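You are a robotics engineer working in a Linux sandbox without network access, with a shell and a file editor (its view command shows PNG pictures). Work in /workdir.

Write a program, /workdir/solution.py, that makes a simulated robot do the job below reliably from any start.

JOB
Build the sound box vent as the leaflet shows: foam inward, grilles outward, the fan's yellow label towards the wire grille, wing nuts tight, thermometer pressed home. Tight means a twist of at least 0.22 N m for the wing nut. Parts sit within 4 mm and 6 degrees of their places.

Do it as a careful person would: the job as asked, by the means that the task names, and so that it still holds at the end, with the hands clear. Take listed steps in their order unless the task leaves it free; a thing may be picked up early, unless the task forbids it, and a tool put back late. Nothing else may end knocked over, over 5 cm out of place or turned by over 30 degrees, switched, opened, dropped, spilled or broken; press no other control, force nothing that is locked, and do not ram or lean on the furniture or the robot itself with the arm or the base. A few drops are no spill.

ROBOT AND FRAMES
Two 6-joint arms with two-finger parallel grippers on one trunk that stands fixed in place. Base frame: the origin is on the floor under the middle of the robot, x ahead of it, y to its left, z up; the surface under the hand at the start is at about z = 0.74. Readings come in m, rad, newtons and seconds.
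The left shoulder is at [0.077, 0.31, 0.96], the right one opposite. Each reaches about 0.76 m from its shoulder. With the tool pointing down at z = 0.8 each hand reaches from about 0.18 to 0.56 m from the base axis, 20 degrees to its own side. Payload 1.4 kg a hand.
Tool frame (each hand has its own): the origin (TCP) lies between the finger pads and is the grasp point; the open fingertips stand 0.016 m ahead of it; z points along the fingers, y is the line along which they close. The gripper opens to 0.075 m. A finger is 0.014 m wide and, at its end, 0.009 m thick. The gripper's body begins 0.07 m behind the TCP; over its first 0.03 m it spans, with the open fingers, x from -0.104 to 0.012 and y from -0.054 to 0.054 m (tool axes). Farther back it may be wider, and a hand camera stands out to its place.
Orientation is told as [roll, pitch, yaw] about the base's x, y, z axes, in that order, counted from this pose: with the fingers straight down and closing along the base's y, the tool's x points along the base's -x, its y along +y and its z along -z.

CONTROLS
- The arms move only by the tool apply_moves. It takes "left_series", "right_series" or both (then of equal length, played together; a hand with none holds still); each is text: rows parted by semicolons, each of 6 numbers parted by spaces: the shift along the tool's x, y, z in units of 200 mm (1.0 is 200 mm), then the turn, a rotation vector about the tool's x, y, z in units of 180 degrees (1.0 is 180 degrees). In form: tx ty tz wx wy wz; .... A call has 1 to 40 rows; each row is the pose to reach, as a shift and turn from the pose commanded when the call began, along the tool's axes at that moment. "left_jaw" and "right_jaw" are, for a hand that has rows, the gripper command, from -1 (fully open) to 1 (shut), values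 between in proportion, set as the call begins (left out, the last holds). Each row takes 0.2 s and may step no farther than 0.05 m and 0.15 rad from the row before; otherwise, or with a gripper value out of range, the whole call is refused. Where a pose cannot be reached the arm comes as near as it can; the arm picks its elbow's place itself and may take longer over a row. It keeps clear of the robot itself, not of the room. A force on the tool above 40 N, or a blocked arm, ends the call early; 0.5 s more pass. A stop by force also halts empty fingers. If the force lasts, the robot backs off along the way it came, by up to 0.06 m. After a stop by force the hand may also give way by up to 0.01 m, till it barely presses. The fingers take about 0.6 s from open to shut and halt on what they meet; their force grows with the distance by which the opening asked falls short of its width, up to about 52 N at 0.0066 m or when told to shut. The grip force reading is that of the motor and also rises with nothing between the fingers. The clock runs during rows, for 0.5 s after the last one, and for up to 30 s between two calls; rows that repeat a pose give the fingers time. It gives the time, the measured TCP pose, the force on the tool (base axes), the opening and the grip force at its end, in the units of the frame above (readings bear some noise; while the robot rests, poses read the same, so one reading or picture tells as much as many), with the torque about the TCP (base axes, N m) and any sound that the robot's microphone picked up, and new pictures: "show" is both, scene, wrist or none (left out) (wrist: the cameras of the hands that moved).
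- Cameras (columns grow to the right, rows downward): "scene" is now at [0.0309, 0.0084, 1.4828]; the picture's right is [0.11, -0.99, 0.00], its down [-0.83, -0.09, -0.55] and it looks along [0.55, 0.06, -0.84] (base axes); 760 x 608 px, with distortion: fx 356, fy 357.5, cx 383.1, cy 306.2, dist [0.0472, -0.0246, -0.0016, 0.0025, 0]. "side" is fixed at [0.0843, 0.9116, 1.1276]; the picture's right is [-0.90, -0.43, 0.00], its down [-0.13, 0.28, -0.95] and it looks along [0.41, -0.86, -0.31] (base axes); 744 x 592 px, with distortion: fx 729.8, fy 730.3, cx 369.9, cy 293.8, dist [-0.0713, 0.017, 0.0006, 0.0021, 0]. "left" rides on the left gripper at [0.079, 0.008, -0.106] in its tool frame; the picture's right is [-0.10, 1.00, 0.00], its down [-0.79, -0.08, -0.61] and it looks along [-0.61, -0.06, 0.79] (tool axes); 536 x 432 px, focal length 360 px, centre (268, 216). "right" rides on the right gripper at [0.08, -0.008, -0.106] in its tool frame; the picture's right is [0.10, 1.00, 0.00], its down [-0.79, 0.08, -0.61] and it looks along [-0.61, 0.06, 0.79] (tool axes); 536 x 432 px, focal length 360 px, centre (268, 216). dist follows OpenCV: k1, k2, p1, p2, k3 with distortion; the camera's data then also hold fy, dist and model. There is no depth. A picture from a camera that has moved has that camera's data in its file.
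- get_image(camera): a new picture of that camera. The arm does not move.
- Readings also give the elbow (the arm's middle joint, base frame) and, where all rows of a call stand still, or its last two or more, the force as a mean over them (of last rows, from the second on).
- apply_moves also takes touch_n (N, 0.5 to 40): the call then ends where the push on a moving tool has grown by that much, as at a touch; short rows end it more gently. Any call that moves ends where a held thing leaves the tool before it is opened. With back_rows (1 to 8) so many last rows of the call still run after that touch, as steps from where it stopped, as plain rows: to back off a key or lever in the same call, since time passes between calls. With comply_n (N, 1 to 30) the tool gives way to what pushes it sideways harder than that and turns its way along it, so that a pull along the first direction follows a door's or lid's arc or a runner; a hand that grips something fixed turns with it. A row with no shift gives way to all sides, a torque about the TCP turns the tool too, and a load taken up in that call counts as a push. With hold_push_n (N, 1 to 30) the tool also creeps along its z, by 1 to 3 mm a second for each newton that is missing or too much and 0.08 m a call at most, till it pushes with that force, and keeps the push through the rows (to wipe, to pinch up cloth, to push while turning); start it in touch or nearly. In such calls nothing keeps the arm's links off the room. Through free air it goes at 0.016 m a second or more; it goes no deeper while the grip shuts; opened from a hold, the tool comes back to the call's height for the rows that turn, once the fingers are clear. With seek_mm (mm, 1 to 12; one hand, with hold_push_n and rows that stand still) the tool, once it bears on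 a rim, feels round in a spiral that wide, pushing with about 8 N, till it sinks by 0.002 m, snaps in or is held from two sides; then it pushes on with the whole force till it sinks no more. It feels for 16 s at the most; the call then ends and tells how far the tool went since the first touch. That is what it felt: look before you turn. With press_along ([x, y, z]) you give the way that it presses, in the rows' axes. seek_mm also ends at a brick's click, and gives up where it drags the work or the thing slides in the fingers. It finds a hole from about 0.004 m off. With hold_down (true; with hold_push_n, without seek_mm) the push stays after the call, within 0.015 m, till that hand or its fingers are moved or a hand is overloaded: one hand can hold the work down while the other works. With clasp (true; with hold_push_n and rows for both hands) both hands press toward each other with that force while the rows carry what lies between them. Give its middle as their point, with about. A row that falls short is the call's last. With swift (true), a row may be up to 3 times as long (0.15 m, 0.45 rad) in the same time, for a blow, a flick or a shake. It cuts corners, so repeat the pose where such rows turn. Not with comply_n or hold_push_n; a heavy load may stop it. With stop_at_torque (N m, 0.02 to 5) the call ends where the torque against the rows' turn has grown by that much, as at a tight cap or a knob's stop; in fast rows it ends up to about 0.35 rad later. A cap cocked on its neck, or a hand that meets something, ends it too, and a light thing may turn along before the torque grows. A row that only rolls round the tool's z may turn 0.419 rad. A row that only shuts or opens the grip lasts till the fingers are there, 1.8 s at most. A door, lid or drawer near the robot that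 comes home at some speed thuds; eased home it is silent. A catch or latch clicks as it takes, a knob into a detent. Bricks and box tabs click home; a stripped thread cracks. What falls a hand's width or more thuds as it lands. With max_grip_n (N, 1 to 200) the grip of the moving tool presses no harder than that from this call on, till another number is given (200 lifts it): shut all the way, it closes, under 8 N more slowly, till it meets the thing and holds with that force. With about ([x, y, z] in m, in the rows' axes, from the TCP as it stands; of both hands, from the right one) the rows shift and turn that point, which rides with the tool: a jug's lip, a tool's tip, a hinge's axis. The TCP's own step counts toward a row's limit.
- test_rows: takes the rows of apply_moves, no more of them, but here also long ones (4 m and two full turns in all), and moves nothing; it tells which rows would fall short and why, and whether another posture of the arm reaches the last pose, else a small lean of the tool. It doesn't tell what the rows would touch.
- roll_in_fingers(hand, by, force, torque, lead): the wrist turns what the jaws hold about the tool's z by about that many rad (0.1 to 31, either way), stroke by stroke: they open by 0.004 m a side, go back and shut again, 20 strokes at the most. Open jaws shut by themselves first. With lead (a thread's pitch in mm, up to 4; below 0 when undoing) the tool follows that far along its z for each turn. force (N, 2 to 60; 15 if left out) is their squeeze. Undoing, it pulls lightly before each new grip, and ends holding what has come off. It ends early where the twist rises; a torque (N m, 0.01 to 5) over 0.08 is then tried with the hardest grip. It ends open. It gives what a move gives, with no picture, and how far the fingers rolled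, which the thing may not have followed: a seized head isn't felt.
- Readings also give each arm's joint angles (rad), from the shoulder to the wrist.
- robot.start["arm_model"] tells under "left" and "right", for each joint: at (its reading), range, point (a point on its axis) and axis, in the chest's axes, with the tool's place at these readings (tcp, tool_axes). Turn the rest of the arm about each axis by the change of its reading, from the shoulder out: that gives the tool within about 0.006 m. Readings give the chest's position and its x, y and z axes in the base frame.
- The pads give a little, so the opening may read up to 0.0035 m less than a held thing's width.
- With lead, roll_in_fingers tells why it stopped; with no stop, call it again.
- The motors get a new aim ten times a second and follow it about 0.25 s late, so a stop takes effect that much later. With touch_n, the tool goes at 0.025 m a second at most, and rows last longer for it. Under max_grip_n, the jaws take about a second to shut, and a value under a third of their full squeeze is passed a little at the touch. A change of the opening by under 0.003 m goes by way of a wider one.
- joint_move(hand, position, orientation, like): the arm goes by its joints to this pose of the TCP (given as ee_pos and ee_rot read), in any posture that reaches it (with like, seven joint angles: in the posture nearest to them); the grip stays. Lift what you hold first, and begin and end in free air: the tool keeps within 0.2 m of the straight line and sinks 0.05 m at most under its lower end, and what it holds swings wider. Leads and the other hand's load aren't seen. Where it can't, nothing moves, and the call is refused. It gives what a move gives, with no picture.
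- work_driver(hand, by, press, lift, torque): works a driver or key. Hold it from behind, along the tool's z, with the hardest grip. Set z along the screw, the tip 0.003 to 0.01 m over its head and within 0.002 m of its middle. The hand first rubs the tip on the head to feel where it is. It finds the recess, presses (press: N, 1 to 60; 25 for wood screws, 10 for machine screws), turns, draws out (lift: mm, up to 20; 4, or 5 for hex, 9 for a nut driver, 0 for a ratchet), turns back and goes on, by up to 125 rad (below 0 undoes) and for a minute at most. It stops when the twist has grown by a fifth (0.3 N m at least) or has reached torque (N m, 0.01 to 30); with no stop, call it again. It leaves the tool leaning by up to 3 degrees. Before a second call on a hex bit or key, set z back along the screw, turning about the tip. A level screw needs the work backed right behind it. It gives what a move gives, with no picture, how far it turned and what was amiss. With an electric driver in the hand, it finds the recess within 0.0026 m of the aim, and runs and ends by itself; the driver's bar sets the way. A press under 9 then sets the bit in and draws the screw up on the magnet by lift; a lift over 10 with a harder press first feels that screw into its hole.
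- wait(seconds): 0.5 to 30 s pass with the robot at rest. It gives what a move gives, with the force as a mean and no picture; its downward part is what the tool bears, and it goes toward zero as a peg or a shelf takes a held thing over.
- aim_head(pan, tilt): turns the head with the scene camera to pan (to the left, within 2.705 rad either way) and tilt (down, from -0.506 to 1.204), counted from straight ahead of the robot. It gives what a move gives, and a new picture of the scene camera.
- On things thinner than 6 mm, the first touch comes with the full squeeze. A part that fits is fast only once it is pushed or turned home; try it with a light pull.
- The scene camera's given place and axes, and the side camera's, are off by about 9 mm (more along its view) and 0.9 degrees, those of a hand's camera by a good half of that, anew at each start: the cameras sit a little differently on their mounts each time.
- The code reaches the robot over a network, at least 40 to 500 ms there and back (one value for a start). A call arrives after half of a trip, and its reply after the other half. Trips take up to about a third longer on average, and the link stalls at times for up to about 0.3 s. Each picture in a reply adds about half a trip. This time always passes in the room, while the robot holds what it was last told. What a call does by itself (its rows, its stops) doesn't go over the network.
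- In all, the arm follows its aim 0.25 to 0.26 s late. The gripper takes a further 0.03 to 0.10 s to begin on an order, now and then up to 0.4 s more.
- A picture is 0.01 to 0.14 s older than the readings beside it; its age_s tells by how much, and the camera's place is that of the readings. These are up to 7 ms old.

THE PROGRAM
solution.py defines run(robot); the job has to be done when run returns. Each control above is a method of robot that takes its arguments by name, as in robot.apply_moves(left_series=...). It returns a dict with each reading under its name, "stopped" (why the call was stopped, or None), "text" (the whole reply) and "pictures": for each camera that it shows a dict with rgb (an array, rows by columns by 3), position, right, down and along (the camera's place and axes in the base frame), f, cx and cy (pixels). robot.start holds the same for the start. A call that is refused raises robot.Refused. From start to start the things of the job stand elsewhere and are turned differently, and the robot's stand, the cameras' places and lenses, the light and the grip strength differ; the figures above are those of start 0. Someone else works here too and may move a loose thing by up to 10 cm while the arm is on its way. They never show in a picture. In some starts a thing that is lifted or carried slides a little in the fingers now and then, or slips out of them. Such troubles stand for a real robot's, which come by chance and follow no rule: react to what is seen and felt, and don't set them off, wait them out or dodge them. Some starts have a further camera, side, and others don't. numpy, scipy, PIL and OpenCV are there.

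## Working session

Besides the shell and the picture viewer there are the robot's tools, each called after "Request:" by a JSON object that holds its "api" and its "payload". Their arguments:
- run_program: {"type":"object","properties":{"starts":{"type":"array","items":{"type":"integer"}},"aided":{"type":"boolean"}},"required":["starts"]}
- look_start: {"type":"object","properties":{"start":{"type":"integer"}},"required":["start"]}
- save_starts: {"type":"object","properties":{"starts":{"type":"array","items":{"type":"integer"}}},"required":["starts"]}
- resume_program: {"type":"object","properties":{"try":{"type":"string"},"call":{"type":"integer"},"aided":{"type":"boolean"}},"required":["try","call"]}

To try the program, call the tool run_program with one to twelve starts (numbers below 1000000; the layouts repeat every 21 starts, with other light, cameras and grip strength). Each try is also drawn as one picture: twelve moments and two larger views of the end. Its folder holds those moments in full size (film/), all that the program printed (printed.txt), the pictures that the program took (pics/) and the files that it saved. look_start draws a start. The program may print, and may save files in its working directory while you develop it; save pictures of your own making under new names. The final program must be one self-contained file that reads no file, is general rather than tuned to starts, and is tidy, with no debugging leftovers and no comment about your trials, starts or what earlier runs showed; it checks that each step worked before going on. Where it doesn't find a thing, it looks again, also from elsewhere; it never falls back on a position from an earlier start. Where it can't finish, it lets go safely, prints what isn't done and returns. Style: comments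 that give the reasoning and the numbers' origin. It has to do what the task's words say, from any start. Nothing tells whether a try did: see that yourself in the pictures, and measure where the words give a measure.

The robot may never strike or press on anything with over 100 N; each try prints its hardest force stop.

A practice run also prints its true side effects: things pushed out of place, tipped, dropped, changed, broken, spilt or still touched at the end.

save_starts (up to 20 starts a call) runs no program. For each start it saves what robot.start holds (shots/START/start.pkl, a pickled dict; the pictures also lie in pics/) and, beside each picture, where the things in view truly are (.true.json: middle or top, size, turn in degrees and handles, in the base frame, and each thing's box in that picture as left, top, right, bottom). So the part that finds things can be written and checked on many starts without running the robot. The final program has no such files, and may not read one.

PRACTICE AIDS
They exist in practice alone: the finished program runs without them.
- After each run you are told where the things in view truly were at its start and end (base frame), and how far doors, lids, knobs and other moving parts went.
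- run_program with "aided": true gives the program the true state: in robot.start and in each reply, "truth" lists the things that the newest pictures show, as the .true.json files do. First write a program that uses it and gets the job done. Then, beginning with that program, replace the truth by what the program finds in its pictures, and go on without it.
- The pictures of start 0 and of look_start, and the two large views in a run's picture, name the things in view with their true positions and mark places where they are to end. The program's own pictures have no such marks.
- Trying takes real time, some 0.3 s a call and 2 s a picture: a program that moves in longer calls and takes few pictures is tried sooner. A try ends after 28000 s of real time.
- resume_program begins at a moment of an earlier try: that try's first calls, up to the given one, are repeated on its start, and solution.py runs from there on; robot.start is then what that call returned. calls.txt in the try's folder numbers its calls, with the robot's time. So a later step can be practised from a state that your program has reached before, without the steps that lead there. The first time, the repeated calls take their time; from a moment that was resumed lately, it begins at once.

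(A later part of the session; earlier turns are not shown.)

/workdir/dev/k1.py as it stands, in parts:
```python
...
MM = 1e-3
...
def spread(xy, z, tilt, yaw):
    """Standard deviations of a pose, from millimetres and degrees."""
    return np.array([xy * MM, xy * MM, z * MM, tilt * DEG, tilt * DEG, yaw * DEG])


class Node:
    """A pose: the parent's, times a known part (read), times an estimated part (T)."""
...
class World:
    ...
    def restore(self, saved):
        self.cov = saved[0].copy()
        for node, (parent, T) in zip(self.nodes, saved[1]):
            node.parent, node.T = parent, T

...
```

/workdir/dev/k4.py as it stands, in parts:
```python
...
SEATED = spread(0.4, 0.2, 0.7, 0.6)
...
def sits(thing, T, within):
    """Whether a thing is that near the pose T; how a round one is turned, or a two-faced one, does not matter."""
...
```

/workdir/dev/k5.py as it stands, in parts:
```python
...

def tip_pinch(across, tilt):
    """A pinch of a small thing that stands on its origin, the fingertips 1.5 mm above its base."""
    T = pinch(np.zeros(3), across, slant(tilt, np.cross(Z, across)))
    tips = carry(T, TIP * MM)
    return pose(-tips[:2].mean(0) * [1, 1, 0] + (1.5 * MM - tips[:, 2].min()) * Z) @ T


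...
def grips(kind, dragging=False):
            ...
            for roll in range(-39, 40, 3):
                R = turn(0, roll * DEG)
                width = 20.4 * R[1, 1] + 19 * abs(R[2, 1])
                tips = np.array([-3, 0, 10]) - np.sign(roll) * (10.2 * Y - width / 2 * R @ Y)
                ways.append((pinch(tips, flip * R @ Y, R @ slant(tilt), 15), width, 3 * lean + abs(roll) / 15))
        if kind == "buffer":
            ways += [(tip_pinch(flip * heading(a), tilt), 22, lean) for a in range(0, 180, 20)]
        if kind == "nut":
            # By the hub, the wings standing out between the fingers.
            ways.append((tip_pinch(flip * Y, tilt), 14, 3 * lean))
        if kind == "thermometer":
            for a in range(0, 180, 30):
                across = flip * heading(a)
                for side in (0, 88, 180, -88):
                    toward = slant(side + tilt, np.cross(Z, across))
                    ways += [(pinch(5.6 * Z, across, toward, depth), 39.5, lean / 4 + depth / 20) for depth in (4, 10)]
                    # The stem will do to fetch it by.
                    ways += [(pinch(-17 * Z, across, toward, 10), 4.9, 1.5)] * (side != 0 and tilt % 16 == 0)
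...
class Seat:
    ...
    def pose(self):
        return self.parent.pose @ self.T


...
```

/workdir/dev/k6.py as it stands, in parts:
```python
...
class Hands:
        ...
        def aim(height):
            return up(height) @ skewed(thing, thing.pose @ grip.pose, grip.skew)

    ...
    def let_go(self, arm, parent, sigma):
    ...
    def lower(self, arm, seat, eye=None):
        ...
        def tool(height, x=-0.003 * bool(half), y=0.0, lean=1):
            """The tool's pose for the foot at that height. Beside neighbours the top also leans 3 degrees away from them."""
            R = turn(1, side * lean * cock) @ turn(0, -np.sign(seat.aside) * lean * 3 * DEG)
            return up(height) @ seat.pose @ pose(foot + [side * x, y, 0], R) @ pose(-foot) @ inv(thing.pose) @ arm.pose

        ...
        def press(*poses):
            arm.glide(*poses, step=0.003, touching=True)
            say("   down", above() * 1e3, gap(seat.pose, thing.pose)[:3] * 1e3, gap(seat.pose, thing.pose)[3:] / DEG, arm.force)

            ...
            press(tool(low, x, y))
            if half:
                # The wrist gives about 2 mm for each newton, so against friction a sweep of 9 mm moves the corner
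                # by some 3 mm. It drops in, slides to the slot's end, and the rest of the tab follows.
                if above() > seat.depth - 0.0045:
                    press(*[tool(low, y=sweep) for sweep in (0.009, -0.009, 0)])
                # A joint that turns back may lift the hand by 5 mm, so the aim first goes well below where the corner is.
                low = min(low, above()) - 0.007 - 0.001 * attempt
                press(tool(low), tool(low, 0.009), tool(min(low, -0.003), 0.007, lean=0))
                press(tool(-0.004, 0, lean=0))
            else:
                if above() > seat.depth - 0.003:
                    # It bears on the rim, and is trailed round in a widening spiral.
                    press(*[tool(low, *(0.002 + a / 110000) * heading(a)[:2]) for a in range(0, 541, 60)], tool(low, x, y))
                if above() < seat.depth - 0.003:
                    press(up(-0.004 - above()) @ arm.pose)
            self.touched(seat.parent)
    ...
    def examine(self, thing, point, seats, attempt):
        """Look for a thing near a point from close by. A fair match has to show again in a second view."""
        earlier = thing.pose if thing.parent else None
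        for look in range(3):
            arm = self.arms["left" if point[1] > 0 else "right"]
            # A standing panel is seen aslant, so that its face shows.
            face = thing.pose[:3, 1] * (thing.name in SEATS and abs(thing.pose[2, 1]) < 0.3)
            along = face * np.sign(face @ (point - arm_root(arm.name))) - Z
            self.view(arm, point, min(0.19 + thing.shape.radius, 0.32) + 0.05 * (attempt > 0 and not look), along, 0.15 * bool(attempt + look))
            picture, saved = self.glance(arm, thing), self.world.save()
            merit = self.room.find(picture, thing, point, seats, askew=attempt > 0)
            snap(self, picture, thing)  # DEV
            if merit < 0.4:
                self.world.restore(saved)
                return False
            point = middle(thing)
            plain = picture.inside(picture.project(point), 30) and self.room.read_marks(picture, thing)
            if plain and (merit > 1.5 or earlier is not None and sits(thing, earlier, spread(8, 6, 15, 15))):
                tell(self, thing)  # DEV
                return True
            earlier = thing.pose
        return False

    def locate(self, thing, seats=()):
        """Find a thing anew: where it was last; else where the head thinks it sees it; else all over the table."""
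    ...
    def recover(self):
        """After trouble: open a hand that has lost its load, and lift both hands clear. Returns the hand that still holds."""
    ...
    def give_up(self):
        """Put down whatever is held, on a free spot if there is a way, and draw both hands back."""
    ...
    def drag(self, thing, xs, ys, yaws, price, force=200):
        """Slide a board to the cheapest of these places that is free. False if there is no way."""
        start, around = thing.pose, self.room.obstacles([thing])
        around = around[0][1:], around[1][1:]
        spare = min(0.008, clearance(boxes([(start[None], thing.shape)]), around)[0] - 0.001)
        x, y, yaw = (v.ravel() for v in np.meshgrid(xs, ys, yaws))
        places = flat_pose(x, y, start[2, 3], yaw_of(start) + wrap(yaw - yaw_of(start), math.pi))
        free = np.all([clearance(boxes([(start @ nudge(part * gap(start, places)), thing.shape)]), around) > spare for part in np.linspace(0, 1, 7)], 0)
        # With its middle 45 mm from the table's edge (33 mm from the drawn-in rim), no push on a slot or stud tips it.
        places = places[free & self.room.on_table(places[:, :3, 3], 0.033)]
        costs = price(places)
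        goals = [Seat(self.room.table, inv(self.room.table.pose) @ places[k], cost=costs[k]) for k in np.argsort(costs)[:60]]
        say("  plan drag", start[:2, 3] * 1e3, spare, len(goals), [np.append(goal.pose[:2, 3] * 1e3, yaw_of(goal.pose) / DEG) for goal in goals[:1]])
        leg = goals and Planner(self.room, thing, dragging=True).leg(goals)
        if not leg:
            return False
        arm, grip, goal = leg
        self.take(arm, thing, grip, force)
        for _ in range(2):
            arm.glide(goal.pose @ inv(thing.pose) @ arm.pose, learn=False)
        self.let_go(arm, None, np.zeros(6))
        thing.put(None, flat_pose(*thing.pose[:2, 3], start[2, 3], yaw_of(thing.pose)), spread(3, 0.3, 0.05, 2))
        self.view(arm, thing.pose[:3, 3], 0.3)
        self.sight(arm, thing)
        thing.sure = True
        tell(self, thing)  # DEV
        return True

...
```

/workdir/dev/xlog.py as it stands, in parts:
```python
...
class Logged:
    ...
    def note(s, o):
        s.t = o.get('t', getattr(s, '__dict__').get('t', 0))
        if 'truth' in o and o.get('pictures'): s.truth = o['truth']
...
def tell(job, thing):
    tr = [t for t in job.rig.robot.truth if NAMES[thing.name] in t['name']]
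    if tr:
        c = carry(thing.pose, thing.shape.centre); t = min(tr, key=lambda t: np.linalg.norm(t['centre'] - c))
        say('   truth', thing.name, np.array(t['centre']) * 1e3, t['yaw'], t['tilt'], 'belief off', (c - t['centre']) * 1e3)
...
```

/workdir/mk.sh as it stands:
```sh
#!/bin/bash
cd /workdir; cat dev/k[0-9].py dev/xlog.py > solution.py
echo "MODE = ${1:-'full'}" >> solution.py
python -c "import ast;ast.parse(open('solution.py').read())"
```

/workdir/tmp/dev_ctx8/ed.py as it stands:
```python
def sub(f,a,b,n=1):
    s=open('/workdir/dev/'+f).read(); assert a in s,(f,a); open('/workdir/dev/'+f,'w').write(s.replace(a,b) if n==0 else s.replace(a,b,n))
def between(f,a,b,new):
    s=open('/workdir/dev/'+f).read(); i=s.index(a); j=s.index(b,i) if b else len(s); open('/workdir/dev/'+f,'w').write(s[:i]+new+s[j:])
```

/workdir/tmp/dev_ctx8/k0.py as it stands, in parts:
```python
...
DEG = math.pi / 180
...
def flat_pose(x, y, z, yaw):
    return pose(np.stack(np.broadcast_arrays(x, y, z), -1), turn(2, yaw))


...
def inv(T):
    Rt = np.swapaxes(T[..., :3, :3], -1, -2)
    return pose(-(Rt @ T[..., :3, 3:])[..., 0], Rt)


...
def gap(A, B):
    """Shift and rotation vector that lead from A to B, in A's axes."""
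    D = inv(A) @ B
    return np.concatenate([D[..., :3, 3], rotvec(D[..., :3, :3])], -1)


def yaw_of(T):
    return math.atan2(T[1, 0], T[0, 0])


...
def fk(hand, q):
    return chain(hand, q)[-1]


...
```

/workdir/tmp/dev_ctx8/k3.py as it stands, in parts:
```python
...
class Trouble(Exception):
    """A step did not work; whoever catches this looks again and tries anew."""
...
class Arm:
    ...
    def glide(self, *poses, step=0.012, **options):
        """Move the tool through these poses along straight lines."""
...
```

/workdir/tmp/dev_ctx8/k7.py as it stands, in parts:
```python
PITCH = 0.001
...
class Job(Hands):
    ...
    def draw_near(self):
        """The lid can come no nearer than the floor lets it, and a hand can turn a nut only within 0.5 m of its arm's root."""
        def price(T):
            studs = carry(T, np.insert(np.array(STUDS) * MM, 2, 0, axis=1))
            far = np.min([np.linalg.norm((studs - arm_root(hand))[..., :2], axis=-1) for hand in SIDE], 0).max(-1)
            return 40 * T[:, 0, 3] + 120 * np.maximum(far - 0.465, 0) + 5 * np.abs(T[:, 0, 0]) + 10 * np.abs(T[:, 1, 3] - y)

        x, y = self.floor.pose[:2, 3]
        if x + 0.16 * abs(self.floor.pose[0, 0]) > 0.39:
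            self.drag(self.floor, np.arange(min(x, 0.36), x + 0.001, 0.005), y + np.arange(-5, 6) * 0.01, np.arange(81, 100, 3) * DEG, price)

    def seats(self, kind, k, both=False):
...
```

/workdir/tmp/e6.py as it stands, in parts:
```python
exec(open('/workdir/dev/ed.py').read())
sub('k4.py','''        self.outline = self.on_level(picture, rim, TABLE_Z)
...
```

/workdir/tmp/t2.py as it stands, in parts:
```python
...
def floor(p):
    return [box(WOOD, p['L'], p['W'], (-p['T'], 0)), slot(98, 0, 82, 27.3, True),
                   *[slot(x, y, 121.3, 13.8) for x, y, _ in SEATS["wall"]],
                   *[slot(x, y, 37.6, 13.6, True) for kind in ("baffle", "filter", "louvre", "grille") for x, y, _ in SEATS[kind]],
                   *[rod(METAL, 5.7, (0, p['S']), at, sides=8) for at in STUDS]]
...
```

```bash
cd /workdir; cp -r dev tmp/dev_ctx9; cat > tmp/e1.py <<'EOF'
exec(open('/workdir/dev/ed.py').read())
sub('k5.py','''def tip_pinch(across, tilt):
    """A pinch of a small thing that stands on its origin, the fingertips 1.5 mm above its base."""''','''def tip_pinch(across, tilt, above=1.5):
    """A pinch of a small thing that stands on its origin, the fingertips that far (mm) above its base."""''')
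sub('k5.py','(1.5 * MM - tips[:, 2].min())','(above * MM - tips[:, 2].min())')
sub('k5.py','''            # By the hub, the wings standing out between the fingers.
            ways.append((tip_pinch(flip * Y, tilt), 14, 3 * lean))''','''            # By the hub, the wings standing out between the fingers, and high enough to clear the buffer in the end.
            ways.append((tip_pinch(flip * Y, tilt, 3), 14, 3 * lean))''')
sub('k6.py','''press(tool(low), tool(low, 0.009), tool(min(low, -0.003), 0.007, lean=0))''','''press(tool(low), tool(low, 0.013), tool(min(low, -0.003), 0.011, lean=0))''')
sub('k6.py','''            if merit < 0.4:
                self.world.restore(saved)''','''            # Paper and worn paint have the dial's colours, but show under a third of its edges.
            edges = thing.share if merit and thing.name == "thermometer" else 1
            if merit < 0.4 or edges < 0.33:
                self.world.restore(saved)''')
sub('k6.py','if plain and (merit > 1.5 or earlier','if plain and (merit > 1.5 and edges > 0.45 or earlier')
sub('k6.py','''        for _ in range(2):
            arm.glide(goal.pose @ inv(thing.pose) @ arm.pose, learn=False)
        self.let_go(arm, None, np.zeros(6))
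''','''        # If it slips from the fingers, it lies where it had got to, and that is looked at either way.
        with contextlib.suppress(Trouble):
            for _ in range(2):
                arm.glide(goal.pose @ inv(thing.pose) @ arm.pose, learn=False)
        self.let_go(arm, None, np.zeros(6))
''')
sub('k7.py','''        x, y = self.floor.pose[:2, 3]
        if x + 0.16 * abs(self.floor.pose[0, 0]) > 0.39:
            self.drag(self.floor, np.arange(min(x, 0.36), x + 0.001, 0.005), y + np.arange(-5, 6) * 0.01, np.arange(81, 100, 3) * DEG, price)
''','''        for _ in range(4):
            with contextlib.suppress(Trouble):
                if not self.floor.sure:
                    self.locate(self.floor)
                (x, y), before = self.floor.pose[:2, 3], price(self.floor.pose[None])[0]
                if x + 0.16 * abs(self.floor.pose[0, 0]) < 0.39 or not self.drag(
                        self.floor, np.arange(min(x, 0.36), x + 0.001, 0.005), y + np.arange(-5, 6) * 0.01, np.arange(81, 100, 3) * DEG, price):
                    return
            self.recover()
        if not self.floor.sure:
            raise Trouble("the floor cannot be found")
''')
EOF
grep -n "def drag" -A3 dev/k6.py | head; cat dev/mock.py | cut -c1-220
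```

```text
499:    def drag(self, thing, xs, ys, yaws, price, force=200):
500-        """Slide a board to the cheapest of these places that is free. False if there is no way."""
501-        start, around = thing.pose, self.room.obstacles([thing])
502-        around = around[0][1:], around[1][1:]
# kinematic dry run of the whole job on true layouts: python mock.py verbose layouts...
exec(open('/workdir/dev/lib.py').read()); exec(open('/workdir/dev/truth.py').read())
V=int(sys.argv[1]); _s=say; L=[]
def say(*a):
    if V>1 or 'TROUBLE' in a[0] or V and ('plan' in a[0] or 'meeting' in a[0]): _s(*a)
import types
def tell(*a): pass
class R:
    n=0
    def __init__(s,l): s.start=pickle.load(open(f'/workdir/shots/{l}/start.pkl','rb'))
def setq(arm,q,w=None):
    arm.q=np.array(q); arm.command=arm.q.copy()
    if w is not None: arm.width=w
    for node,T in zip(arm.links+[arm.hand],arm_links(arm.name,arm.q)): node.read=T
    for node,side in zip(arm.fingers,(1,-1)): node.read=pose([0,side*arm.width/2,0])
def follow(arm,path,learn=True,jaw=None,**o):
    R.n+=1; R.rows+=len(path)+4
    if jaw is not None: arm.jaw=jaw
    setq(arm,path[-1],jaw if jaw else None if jaw is None else arm.want); return {'stopped':0,'t':0,arm.name+'_wrist_torque':[0,0,1]}
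Arm.follow=follow; Arm.relax=lambda a:0
def set_jaw(a,w,**o): a.jaw=w; setq(a,a.q,w or a.want); R.n+=1; R.rows+=6
Arm.set_jaw=set_jaw
_close=Hands.close
def close(s,arm,thing,grip,force=200): arm.want=grip.width; _close(s,arm,thing,grip,force); L.append(thing.name[:3]+arm.name[0].upper())
Hands.close=close
Hands.review=Job.inspect=lambda s:0; Hands.glance=lambda s,*a: types.SimpleNamespace(share=1); Hands.confirm=lambda s,*a: True; Hands.overview=lambda s: None
_find=Room.find; Room.find=lambda s,*a: 3; fit=lambda *a,**k: 1; hunt=lambda *a,**k: 1; World.note=()
def locate(s,thing,seats=()):
    thing.sure=True
    arm=s.arms["left" if middle(thing)[1] > 0 else "right"]; s.view(arm,middle(thing),min(0.19 + thing.shape.radius, 0.32))
Hands.locate=locate
TRIES=2; SEED=int(os.environ.get('SEED',0)); ONLY=eval(os.environ.get('ONLY','None'))
TH={0:(.385,-.407,3,None),1:(.432,-.422,0,None),2:(.507,-.584,0,None),3:(.555,-.283,1,None),4:(.556,-.447,0,None),5:(.65,-.27,0,None),6:(.685,-.185,0,90),7:(.5,-.58,0,None),8:(.75,-.29,0,90),9:(.55,-.295,0,-90),
 10:(.685,-.19,0,None),11:(.635,-.128,0,0),12:(.64,-.56,0,-90),13:(.342,-.305,1,None),16:(.65,-.23,0,-90),18:(.378,-.55,0,None),19:(.74,-.103,0,180),20:(.383,-.39,0,None)}
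def build(l):
    job=Job(R(l)); job.seated={}; job.winders=[]; room=job.room; D=layout(l)
    pic=Picture(job.rig.robot.start['pictures']['scene'],job.rig.head); job.rig.head.read=camera_pose(job.rig.robot.start['pictures']['scene']); room.find_table(pic)
    for a in job.arms.values(): setq(a,ik(a.name,park_pose(a.name))[0]); a.camera.T=np.eye(4)
    def P(t,z): return flat_pose(*t['centre'][:2],z,t['yaw']*DEG)
    rack=room.add('rack',None,P(D['blue dust filter'][0],.758)); b=np.array([t['centre'] for t in D['rubber buffer']]); c=b.mean(0); d=b[b[:,1].argmax()]-b[b[:,1].argmin()]
    tray=room.add('tray',None,flat_pose(*c[:2],.778,math.atan2(d[1],d[0])-math.pi/2)@pose([.075,0,0]))
    for board,C in((rack,RACKED),(tray,ON_TRAY)):
        for n,pl in C.items():
            for at in pl: room.add(n,board,place(*at))
    job.floor=room.add('floor',None,P(D['vent floor'][0],.758)); job.lid=room.add('lid',None,P(D['vent lid'][0],.74))
    room.add('leaflet',None,flat_pose(job.lid.pose[0,3]+.115,job.lid.pose[1,3]+.07,.74,0)@pose(R=turn(1,LEAFLET_LEAN)))
    for n,k in(('fan','cooling fan'),('baffle','foam baffle')):
        for t in D[k]:
            T=P(t,0)@pose(R=turn(0,t['tilt']*DEG))@pose(R=turn(2,math.pi*(n=='fan'))); T[:3,3]=t['centre']-T[:3,:3]@SHAPES[n].centre; room.add(n,None,T)
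    rnd=np.random.default_rng(l+SEED); at=TH.get(l) or (*(tray.pose@pose([[.17,.06,0],[0,-.17,0],[.21,0,0]][l%3]))[:2,3],0,None)
    for k in range(400):
        T=flat_pose(0,0,0,rnd.uniform(0,7) if at[3] is None else (at[3]+rnd.normal()*25)*DEG)@attitudes('thermometer')[at[2] or SEED%2]; T[:2,3]+=at[:2]-carry(T,SHAPES['thermometer'].centre)[:2]+rnd.normal(size=2)*(.002+
        if clearance(boxes([(up(.004)@T[None],SHAPES['thermometer'])]),room.obstacles())[0]>-.001: break
    room.add('thermometer',None,T)
    return job
_meet=Planner.meeting
def meeting(s,goals):
    r=_meet(s,goals)
    if not r and V>1:
        for seat in [None]+goals[:2]:
            print('   why',s.thing.name,(seat.pose if seat else s.thing.pose)[:3,3],[[(int(np.isfinite(s.costs(a,seat,e)).sum())) for e in(0,1)] for a in s.arms])
        pass
    return r
class Stop(Exception): pass
Planner.meeting=meeting
_rake=Hands.rake
def rake(s,t): L.append('RAKE'); _rake(s,t)
Hands.rake=rake; _su=Hands.stand_up
def su(s,t):
    r=_su(s,t)
    if r: L.append('STAND'); c=middle(t); t.put(None,flat_pose(c[0]-.04,c[1],.752,s.room.things['tray'][0].pose[1,0]+math.pi/2),np.zeros(6))
    return r
Hands.stand_up=su; Job.read_wings=lambda s,w: w.note(SEATED); _ho=Hands.hand_over
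def ho(s,*a): L.append('OVER'); _ho(s,*a)
Hands.hand_over=ho
_bring=Hands.bring
def tele(s,thing,goals,finish=None): thing.put(goals[0].parent,goals[0].T,SEATED); thing.sure=True
def upto(l,n):
    job=build(l); Hands.bring=tele
    for k,step in list(enumerate(job.steps()))[2:n]:
        if k==12: tele(job,job.lid,[Seat(job.floor,place(0,0,0,TALL))])
        elif k>16: job.room.things['nut'][(k-17)%4].put(job.floor,place(*STUDS[(k-17)%4],0,102),SEATED)
        elif k==2:
            try: step()
            except Trouble as e: print('drag',e)
        else: step()
    Hands.bring=_bring; return job
if __name__=='__main__' and len(sys.argv)>2:
  for l in map(int,sys.argv[2:]):
    R.n=R.rows=0; job=upto(l,ONLY[0] if ONLY else 0); L.clear(); t=time.time(); bad=[]
    for k,step in list(enumerate(job.steps()))[ONLY[0] if ONLY else 1:ONLY[1] if ONLY else None]:
        saved=job.world.save()
        try: step()
        except (Trouble,Stop,IndexError) as e:
            bad.append((k,str(e)))
            for a in job.arms.values(): a.held=None; setq(a,ik(a.name,park_pose(a.name))[0])
            if 2<k<17:
                job.world.restore(saved); Hands.bring=tele
                tele(job,job.lid,[Seat(job.floor,place(0,0,0,TALL))]) if k==12 else step()
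                Hands.bring=_bring
    print(l,' '.join(L),bad,'calls',R.n,'rows',R.rows,'cpu %.0f'%(time.time()-t),flush=True)
```

```bash
cd /workdir; grep -h "grip off" runs/02[1-6]*/out.txt runs/01[5-8]*/out.txt | python -c "
import sys,re
import numpy as np
for l in sys.stdin:
    m=re.search(r'width (\S+) (\S+) grip off \[(.*?)\]',l)
    v=np.array(m.group(3).split(),float)
    if np.linalg.norm(v)>2.8: print(m.group(1),m.group(2),v)
"; grep -h "grip off" runs/02[1-6]*/out.txt runs/01[5-8]*/out.txt | wc -l
```

```text
0 0.06 [3.5 1.  0.8]
0.0199 0.021 [-3.5  0.9 -0.3]
0.011 0.012 [3.1 1.  1.9]
0.0135 0.01502 [ 1.7 -2.2  0.6]
0.0135 0.01502 [-1.  -3.3 -1.2]
0.0157 0.0164 [ 3.  -1.2 -0.7]
0.0158 0.0164 [-3.2  0.9 -3. ]
0.0159 0.0164 [ 2.  -2.8  0.7]
0.0199 0.021 [-2.1  2.7 -1.4]
0.0249 0.02312 [ 0.9 -1.1 -5.5]
0.0198 0.022 [-2.  -1.7 -2.8]
0.02 0.021 [-2.3  0.9 -1.6]
0.0137 0.01502 [-2.3  0.7  1.8]
0.0269 0.02527 [ 0.3  0.8 -8.5]
0.0197 0.022 [-0.8 -0.5 -3.6]
0.0133 0.014 [-1.9  1.8 -2.9]
0.0202 0.021 [ 3.9  0.3 -0.3]
0.022 0.0221 [-0.8  0.6 -6.2]
0.024 0.02492 [-0.6 -3.6  2.3]
0.0163 0.0164 [2.1 0.3 2. ]
0.0246 0.02312 [ 1.1 -2.6 -5.2]
0.02 0.022 [-1.1 -2.4 -2.5]
0 0.022 [-22.6 -14.2 -22.7]
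0.0199 0.021 [-3.2  0.8  0.3]
0.0108 0.012 [-0.6  0.6 -3.1]
0.0136 0.01502 [2.2 0.9 2.2]
0.0134 0.014 [-4.2 -0.9 -0.1]
137
```

```bash
cd /workdir; python - <<'EOF'
s=open('tmp/e1.py').read()
i=s.index("''','''        for _ in range(4):\n            with contextlib.suppress(Trouble):\n                if not self.floor.sure")
s=s[:i]+"""''','''        for attempt in range(4):
            with contextlib.suppress(Trouble):
                if attempt:
                    self.locate(self.floor)
                x, y = self.floor.pose[:2, 3]
                if x + 0.16 * abs(self.floor.pose[0, 0]) > 0.39:
                    self.drag(self.floor, np.arange(min(x, 0.36), x + 0.001, 0.005), y + np.arange(-5, 6) * 0.01, np.arange(81, 100, 3) * DEG, price)
                return
            self.recover()
        self.locate(self.floor)
''')
sub('k6.py','''        tell(self, thing)  # DEV
        return True

    def stroke''','''        tell(self, thing)  # DEV
        if not sits(thing, goal.pose, spread(15, 15, 5, 6)):
            raise Trouble(f"the {thing.name} did not follow the hand")
        return True

    def stroke''')
sub('k7.py','self.half_turns, self.angle = arm, arm.held, seat, 0, 0.0','self.half_turns, self.angle = arm, arm.held, seat, 0, 0.0')
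sub('k7.py','''        self.note(SEATED)
        arm.held = None

    def turn_to(self, angle, step, pause=0, push=0.001, **options):
        \"\"\"After a pause of so many rows, turn the hand in rows of that step, aiming a little deeper than the thread leads.
''','''        self.note(SEATED)
        # How far above its first grip the hand is to close, and how far it sags below its aim.
        arm.held, self.higher, self.sag = None, 0.0, 0.0

    def turn_to(self, angle, step, pause=0, **options):
        \"\"\"After a pause of so many rows, turn the hand in rows of that step, as deep as the thread leads.
''')
sub('k7.py','''        tools = self.start @ flat_pose(0, 0, -(self.half_turns + 0.5) * PITCH / 2 - push, -angles) @ inv(self.axis)
''','''        level = self.higher - (self.half_turns + 0.5) * PITCH / 2
        tools = self.start @ flat_pose(0, 0, level + self.sag, -angles) @ inv(self.axis)
''')
sub('k7.py','''        reached = (1 - yaw_of(inv(self.start) @ fk(arm.name, arm.q) @ self.axis)) % (2 * math.pi) - 1
''','''        at = inv(self.start) @ fk(arm.name, arm.q) @ self.axis
        reached = (1 - yaw_of(at)) % (2 * math.pi) - 1
''')
sub('k7.py','''gap(tools[-1], fk(arm.name, arm.q))[:3] * 1e3, arm.force''','''gap(tools[-1], fk(arm.name, arm.q))[:3] * 1e3, (at[2, 3] - level) * 1e3, self.higher * 1e3, arm.force''')
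sub('k7.py','''        if not arm.jaw and not 0.008 < arm.width < 0.02:
            raise Trouble("the fingers have lost the nut")
''','''        if arm.jaw:
            self.sag = np.clip(self.sag + 0.7 * (level - at[2, 3]), -0.003, 0.005)
        elif not 0.008 < arm.width < 0.023:
            raise Trouble("the fingers have lost the nut")
''')
sub('k7.py','''            self.turn_to(0, 0.35, 2, 0, jaw=0.056)
''','''            # Fingers that stand wider than the hub have caught the buffer, and turn the nut only by its wings.
            self.higher = np.clip(self.higher + 0.0012 * (self.arm.width > 0.017) - 0.0012 * (self.arm.width < 0.011), -0.0024, 0.0024)
            self.turn_to(0, 0.35, 2, jaw=0.056)
''')
sub('k7.py','''torque is not None and torque > TIGHT:''','''torque is not None and torque > TIGHT + BUFFER_DRAG * (self.arm.width > 0.017):''')
sub('k7.py','''TIGHT = 0.4
''','''# A buffer that is turned along adds about as much again.
TIGHT, BUFFER_DRAG = 0.4, 0.1
''')
between('k7.py','    def steps(self):',None,'''    def steps(self):
        \"\"\"The leaflet's steps in their order, as (what it brings about, what to call).\"\"\"
        def each(name, step, order):
            return [(f"{name} {n + 1} of {len(order)}", functools.partial(step, k)) for n, k in enumerate(order)]

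        return [("parts found", self.survey), ("cameras matched", self.calibrate), ("floor set ready", self.draw_near),
                *each("baffle", functools.partial(self.inner, "baffle"), (2, 1, 0)),
                *[(kind, functools.partial(self.inner, kind, 0)) for kind in ("fan", "filter", "louvre", "grille")],
                *each("side wall", self.wall, (0, 1)), ("lid", self.close_lid), *each("buffer", self.buffer, range(4)),
                *each("wing nut started", self.nut, range(4)), *each("wing nut tight", self.tighten, (3, 2, 1, 0)),
                ("thermometer", self.thermometer)]


def run(robot):
    job = Job(robot)
    steps = job.steps()
    try:
        while steps:
            steps[0][1]()
            steps.pop(0)
        print("The vent is built.")
    except (Trouble, robot.Refused) as trouble:
        print(f"Stopped: {trouble}. Not done: {', '.join(name for name, _ in steps)}.")
    finally:
        job.give_up()
''')
sub('xlog.py','step = S[k]','step = S[k][1]')
sub('mock.py','for k,step in list(enumerate(job.steps()))[2:n]','for k,(_,step) in list(enumerate(job.steps()))[2:n]')
sub('mock.py','for k,step in list(enumerate(job.steps()))[ONLY','for k,(_,step) in list(enumerate(job.steps()))[ONLY')
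sub('mock.py','World.note=()','World.note=(); Node.share=1')
"""
open('tmp/e1.py','w').write(s)
EOF
python tmp/e1.py && cat dev/lib.py | cut -c1-200; time ./mockall.sh 0 1 4
```

```text
# loads the pieces into one namespace, plus drawing helpers
import os,pickle,json,glob,sys
for _k in sorted(glob.glob('/workdir/dev/k[0-9].py')): exec(compile(open(_k).read(),_k,'exec'))
np.set_printoptions(suppress=True,linewidth=170,precision=3)
def cam_pose(p): 
    R=np.stack([p['right'],p['down'],p['along']],1); u,_,v=np.linalg.svd(R); return pose(p['position'],u@v)
def read_pose(o,h): return pose(o[h+'_ee_pos'],Rotation.from_euler('xyz',o[h+'_ee_rot']).as_matrix()@DOWN)
def draw(world,pic,things,sc=2,rot=None,col=(0,255,255),im=None):
    if im is None: im=cv2.resize(np.clip(pic.rgb,0,255).astype(np.uint8)[...,::-1],None,fx=sc,fy=sc,interpolation=cv2.INTER_CUBIC)
    s=world.outline(pic,things,3)
    for p in s['pixel']:
        x,y=((p+.5)*sc-.5).round().astype(int); im[y,x]=col
        if sc>=2: im[y,min(x+1,im.shape[1]-1)]=col
    return im
def sheet(ims,cols,out):
    H=max(i.shape[0] for i in ims);W=max(i.shape[1] for i in ims); rows=(len(ims)+cols-1)//cols
    o=np.zeros((rows*H,min(cols,len(ims))*W,3),np.uint8)
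    for k,i in enumerate(ims): o[k//cols*H:k//cols*H+i.shape[0],k%cols*W:k%cols*W+i.shape[1]]=i
    cv2.imwrite(out,o)
def flip(im): return im[::-1,::-1].copy()
def bundle(views,builders,par,free,rounds=3,prior=3.,first_tries=100,verbose=True):
    """views: list of (world,pic,things); builders: {node name: f(par)->list of solids}"""
    free=list(free); par=dict(par); p0=np.array([par[k] for k in free],float)
    covs=[v[0].cov.copy() for v in views]; T0=[[n.T.copy() for n in v[0].nodes] for v in views]
    for it in range(rounds):
        shapes={k:Shape(*f(par)) for k,f in builders.items()}
        dC={}
        for k,f in builders.items():
            base=np.vstack([c for _,c in f(par)]); dC[k]=np.stack([(np.vstack([c for _,c in f({**par,p:par[p]+.01})])-base)*100*MM for p in free],-1)
        H=np.eye(len(free))/prior**2; g=-(np.array([par[k] for k in free])-p0)/prior**2; qs=[];rs=[]
        for (w,pic,things),cov,Ts in zip(views,covs,T0):
            for n in w.nodes:
                if n.name in shapes: n.shape=shapes[n.name]
            w.cov=cov.copy() if it==0 else cov*1.0
            q=fit(w,pic,things,tries=first_tries if it==0 else 1,spacing=5); qs.append(q)
            if q<=0: continue
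            s=dict(w.last); s['pixel']=pic.project(s['X'])
            push=np.stack([((pic.project(s["X"]+1e-5*e)-s["pixel"])*s["across"]).sum(1) for e in np.eye(3)],1)*1e5
            Jp=np.zeros((len(push),len(free)))
            for num in np.unique(s['owner']):
                n=w.nodes[num]
                if n.name not in shapes: continue
                m=s['owner']==num; X=carry(inv(n.pose),s['X'][m]); e=n.shape.edges; d=e[:,1]-e[:,0]
                t=np.clip(((X[:,None]-e[:,0])*d).sum(2)/(d*d).sum(1),0,1); k=np.linalg.norm(X[:,None]-e[:,0]-t[...,None]*d,axis=2).argmin(1); t=t[np.arange(len(X)),k]
                i=[np.linalg.norm(e[k,j][:,None]-n.shape.corners,axis=2).argmin(1) for j in(0,1)]
                dX=(1-t)[:,None,None]*dC[n.name][i[0]]+t[:,None,None]*dC[n.name][i[1]]
                Jp[m]=np.einsum('ij,ijk->ik',push[m]@n.pose[:3,:3],dX)
            val,vec=np.linalg.eigh(cov); Lc=vec[:,val>1e-14]*np.sqrt(val[val>1e-14])
            A=w.slopes(pic,s)@Lc; wt=np.exp(-.5*(s['off']/1.5)**2)*(s['found']>.05)*s['length']/20/.25
            r=s['off']; Haa=(A.T*wt)@A+np.eye(A.shape[1]); Hap=(A.T*wt)@Jp; K=np.linalg.solve(Haa,Hap)
            H+=(Jp.T*wt)@Jp-Hap.T@K; g+=(Jp.T*wt)@r-K.T@((A.T*wt)@r); rs.append(np.sqrt(wt@r**2/wt.sum()))
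        d=np.linalg.solve(H,g)
        for k,v in zip(free,d): par[k]+=v
        if verbose: print('round',it,'q %.3f'%np.mean(qs),'rms %.3f'%np.mean(rs),'step %.2f'%np.abs(d).max())
    sd=np.sqrt(np.diag(np.linalg.inv(H)))
    if verbose: print(', '.join('%s %.2f(%.2f)'%(k,par[k],e) for k,e in zip(free,sd)))
    return par
class Fake:
    def __init__(s,log): s.start=log[0][2]
def say(*a): print(*[round(float(x),2) if isinstance(x,(float,np.floating)) else np.round(x,2) if isinstance(x,tuple) else x for x in a])
_say=say
exec(open('/workdir/dev/xlog.py').read()); 
def say(*a): print(*map(_f,a))
def snap(*a): pass
def rundir(r): return glob.glob('/workdir/runs/%s*'%r)[0]
def load_snap(r,n):
    d=rundir(r); cam,data,b=pickle.load(open(f'{d}/snap_{n:03d}.pkl','rb')); job=loads(b); job.world.__dict__.setdefault('casts',{})
    if 'rgb' in data: data['rgb']=cv2.imdecode(data['rgb'],1)
    else: data['rgb']=cv2.imread(sorted(glob.glob(f'{d}/pics/*.png'))[6+sorted(glob.glob(f'{d}/snap*')).index(f'{d}/snap_{n:03d}.pkl')])[...,::-1].copy()
    return job,Picture(data,job.arms[cam].camera if cam in job.arms else job.rig.head),job.arms.get(cam)
def load_state(r,n):
    job=loads(pickle.load(open(f'{rundir(r)}/state_{n:03d}.pkl','rb'))[1]); job.world.__dict__.setdefault('casts',{}); return job
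def refresh(job):
    for n in job.world.nodes:
        if n.shape is not None and n.name not in SHAPES and n.shape.material.max()>=10 and not hasattr(n.shape,'ok'):
            n.shape.ok=1
            if n.name in('link','hand','camera','finger') and n.shape.material.max()==10: n.shape.material=np.where(n.shape.material==10,OTHER,n.shape.material)
    return job
1 floL bafL bafL bafL fanR fanR filL louL louL griL walL walL walL lidL lidL bufR bufR bufR bufR bufL nutR nutR nutR nutL nutR nutL nutL nutL nutR nutR theR theR [] calls 531 rows 6166 cpu 72
4 floL bafL bafL bafL fanR fanR filL louL louL griL walL walL walL lidL lidL bufR bufR bufR bufL bufR bufL nutR nutR nutR nutL nutR nutL nutL nutL nutR nutR theR theR [] calls 549 rows 6398 cpu 67
real	1m13.933s
user	1m59.800s
sys	0m6.808s
```

```bash
cd /workdir; ./mk.sh "(1,2,8,9,12,25)"
```

```text
(no output)
```

Request:
{"api": "run_program", "payload": {"starts": [159,148], "aided": true}}

```text
start 159: the program ran to its end; ended at 1216 s after 316 calls; force stops 1, the hardest at 40 N; side effects: none; picture: runs/027_start159/film.png
truly, at the start (base frame, m): vent floor middle [0.456, -0.028, 0.807], turned -90.0 degrees; side wall middle [0.568, 0.41, 0.797], turned 2.0 degrees; side wall middle [0.57, 0.355, 0.797], turned 2.0 degrees; foam baffle middle [0.467, 0.292, 0.797], turned 2.0 degrees; foam baffle middle [0.572, 0.295, 0.797], turned 2.0 degrees; foam baffle middle [0.504, 0.492, 0.788], turned -69.0 degrees; louvre panel middle [0.455, 0.233, 0.797], turned 2.0 degrees; wire grille panel middle [0.691, 0.24, 0.797], turned 2.0 degrees; blue dust filter middle [0.573, 0.238, 0.797], turned 2.0 degrees; cooling fan middle [0.431, -0.265, 0.752], turned 91.0 degrees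; vent lid middle [0.691, -0.003, 0.755], turned -87.0 degrees; rubber buffer middle [0.522, -0.25, 0.782], turned -94.0 degrees; rubber buffer middle [0.519, -0.305, 0.782], turned -93.0 degrees; rubber buffer middle [0.516, -0.361, 0.782], turned -93.0 degrees; rubber buffer middle [0.513, -0.415, 0.782], turned -93.0 degrees; wing nut middle [0.581, -0.254, 0.787], turned -3.0 degrees
truly, at the end (base frame, m): vent floor middle [0.357, 0.135, 0.814], turned -109.0 degrees; side wall middle [0.569, 0.41, 0.797], turned 2.0 degrees; side wall middle [0.57, 0.355, 0.797], turned 2.0 degrees; foam baffle middle [0.467, 0.3, 0.798], turned 2.0 degrees; foam baffle middle [0.572, 0.295, 0.797], turned 2.0 degrees; foam baffle middle [0.504, 0.492, 0.788], turned -69.0 degrees; louvre panel middle [0.538, 0.183, 0.758], turned 93.0 degrees; wire grille panel middle [0.445, -0.068, 0.762], turned -88.0 degrees; blue dust filter middle [0.574, 0.246, 0.797], turned 2.0 degrees; cooling fan middle [0.476, -0.265, 0.752], turned 83.0 degrees; vent lid middle [0.691, -0.003, 0.755], turned -87.0 degrees; rubber buffer middle [0.563, -0.251, 0.782], turned -96.0 degrees; rubber buffer middle [0.557, -0.306, 0.782], turned -97.0 degrees; rubber buffer middle [0.55, -0.36, 0.782], turned -98.0 degrees; rubber buffer middle [0.543, -0.413, 0.782], turned -97.0 degrees; wing nut middle [0.622, -0.258, 0.787], turned -5.0 degrees

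start 148: the program ran to its end; ended at 490 s after 212 calls; force stops 0; side effects: none; picture: runs/027_start148/film.png
truly, at the start (base frame, m): vent floor middle [0.434, 0.05, 0.807], turned -88.0 degrees; side wall middle [0.566, 0.445, 0.797], turned -7.0 degrees; side wall middle [0.56, 0.391, 0.797], turned -7.0 degrees; foam baffle middle [0.448, 0.343, 0.797], turned -7.0 degrees; foam baffle middle [0.552, 0.331, 0.797], turned -7.0 degrees; foam baffle middle [0.595, 0.533, 0.788], turned 147.0 degrees; louvre panel middle [0.428, 0.287, 0.797], turned -7.0 degrees; wire grille panel middle [0.663, 0.259, 0.797], turned -7.0 degrees; blue dust filter middle [0.546, 0.274, 0.797], turned -7.0 degrees; cooling fan middle [0.58, -0.194, 0.818], turned 165.0 degrees; vent lid middle [0.64, 0.05, 0.755], turned -90.0 degrees; rubber buffer middle [0.417, -0.174, 0.782], turned -88.0 degrees; rubber buffer middle [0.419, -0.229, 0.782], turned -88.0 degrees; rubber buffer middle [0.421, -0.284, 0.782], turned -88.0 degrees; rubber buffer middle [0.423, -0.339, 0.782], turned -88.0 degrees; wing nut middle [0.477, -0.172, 0.787], turned 2.0 degrees
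truly, at the end (base frame, m): vent floor middle [0.374, 0.05, 0.807], turned -90.0 degrees; side wall middle [0.566, 0.445, 0.797], turned -7.0 degrees; side wall middle [0.56, 0.391, 0.797], turned -7.0 degrees; foam baffle middle [0.448, 0.343, 0.797], turned -7.0 degrees; foam baffle middle [0.552, 0.331, 0.797], turned -7.0 degrees; foam baffle middle [0.595, 0.533, 0.788], turned 147.0 degrees; louvre panel middle [0.374, 0.191, 0.795], turned 180.0 degrees; wire grille panel middle [0.375, -0.092, 0.795], turned 0.0 degrees; blue dust filter middle [0.546, 0.274, 0.797], turned -7.0 degrees; cooling fan middle [0.58, -0.194, 0.818], turned 165.0 degrees; vent lid middle [0.373, 0.051, 0.858], turned -90.0 degrees; rubber buffer middle [0.417, -0.174, 0.782], turned -88.0 degrees; rubber buffer middle [0.419, -0.229, 0.782], turned -88.0 degrees; rubber buffer middle [0.421, -0.284, 0.782], turned -88.0 degrees; rubber buffer middle [0.423, -0.339, 0.782], turned -88.0 degrees; wing nut middle [0.477, -0.172, 0.787], turned 2.0 degrees
```

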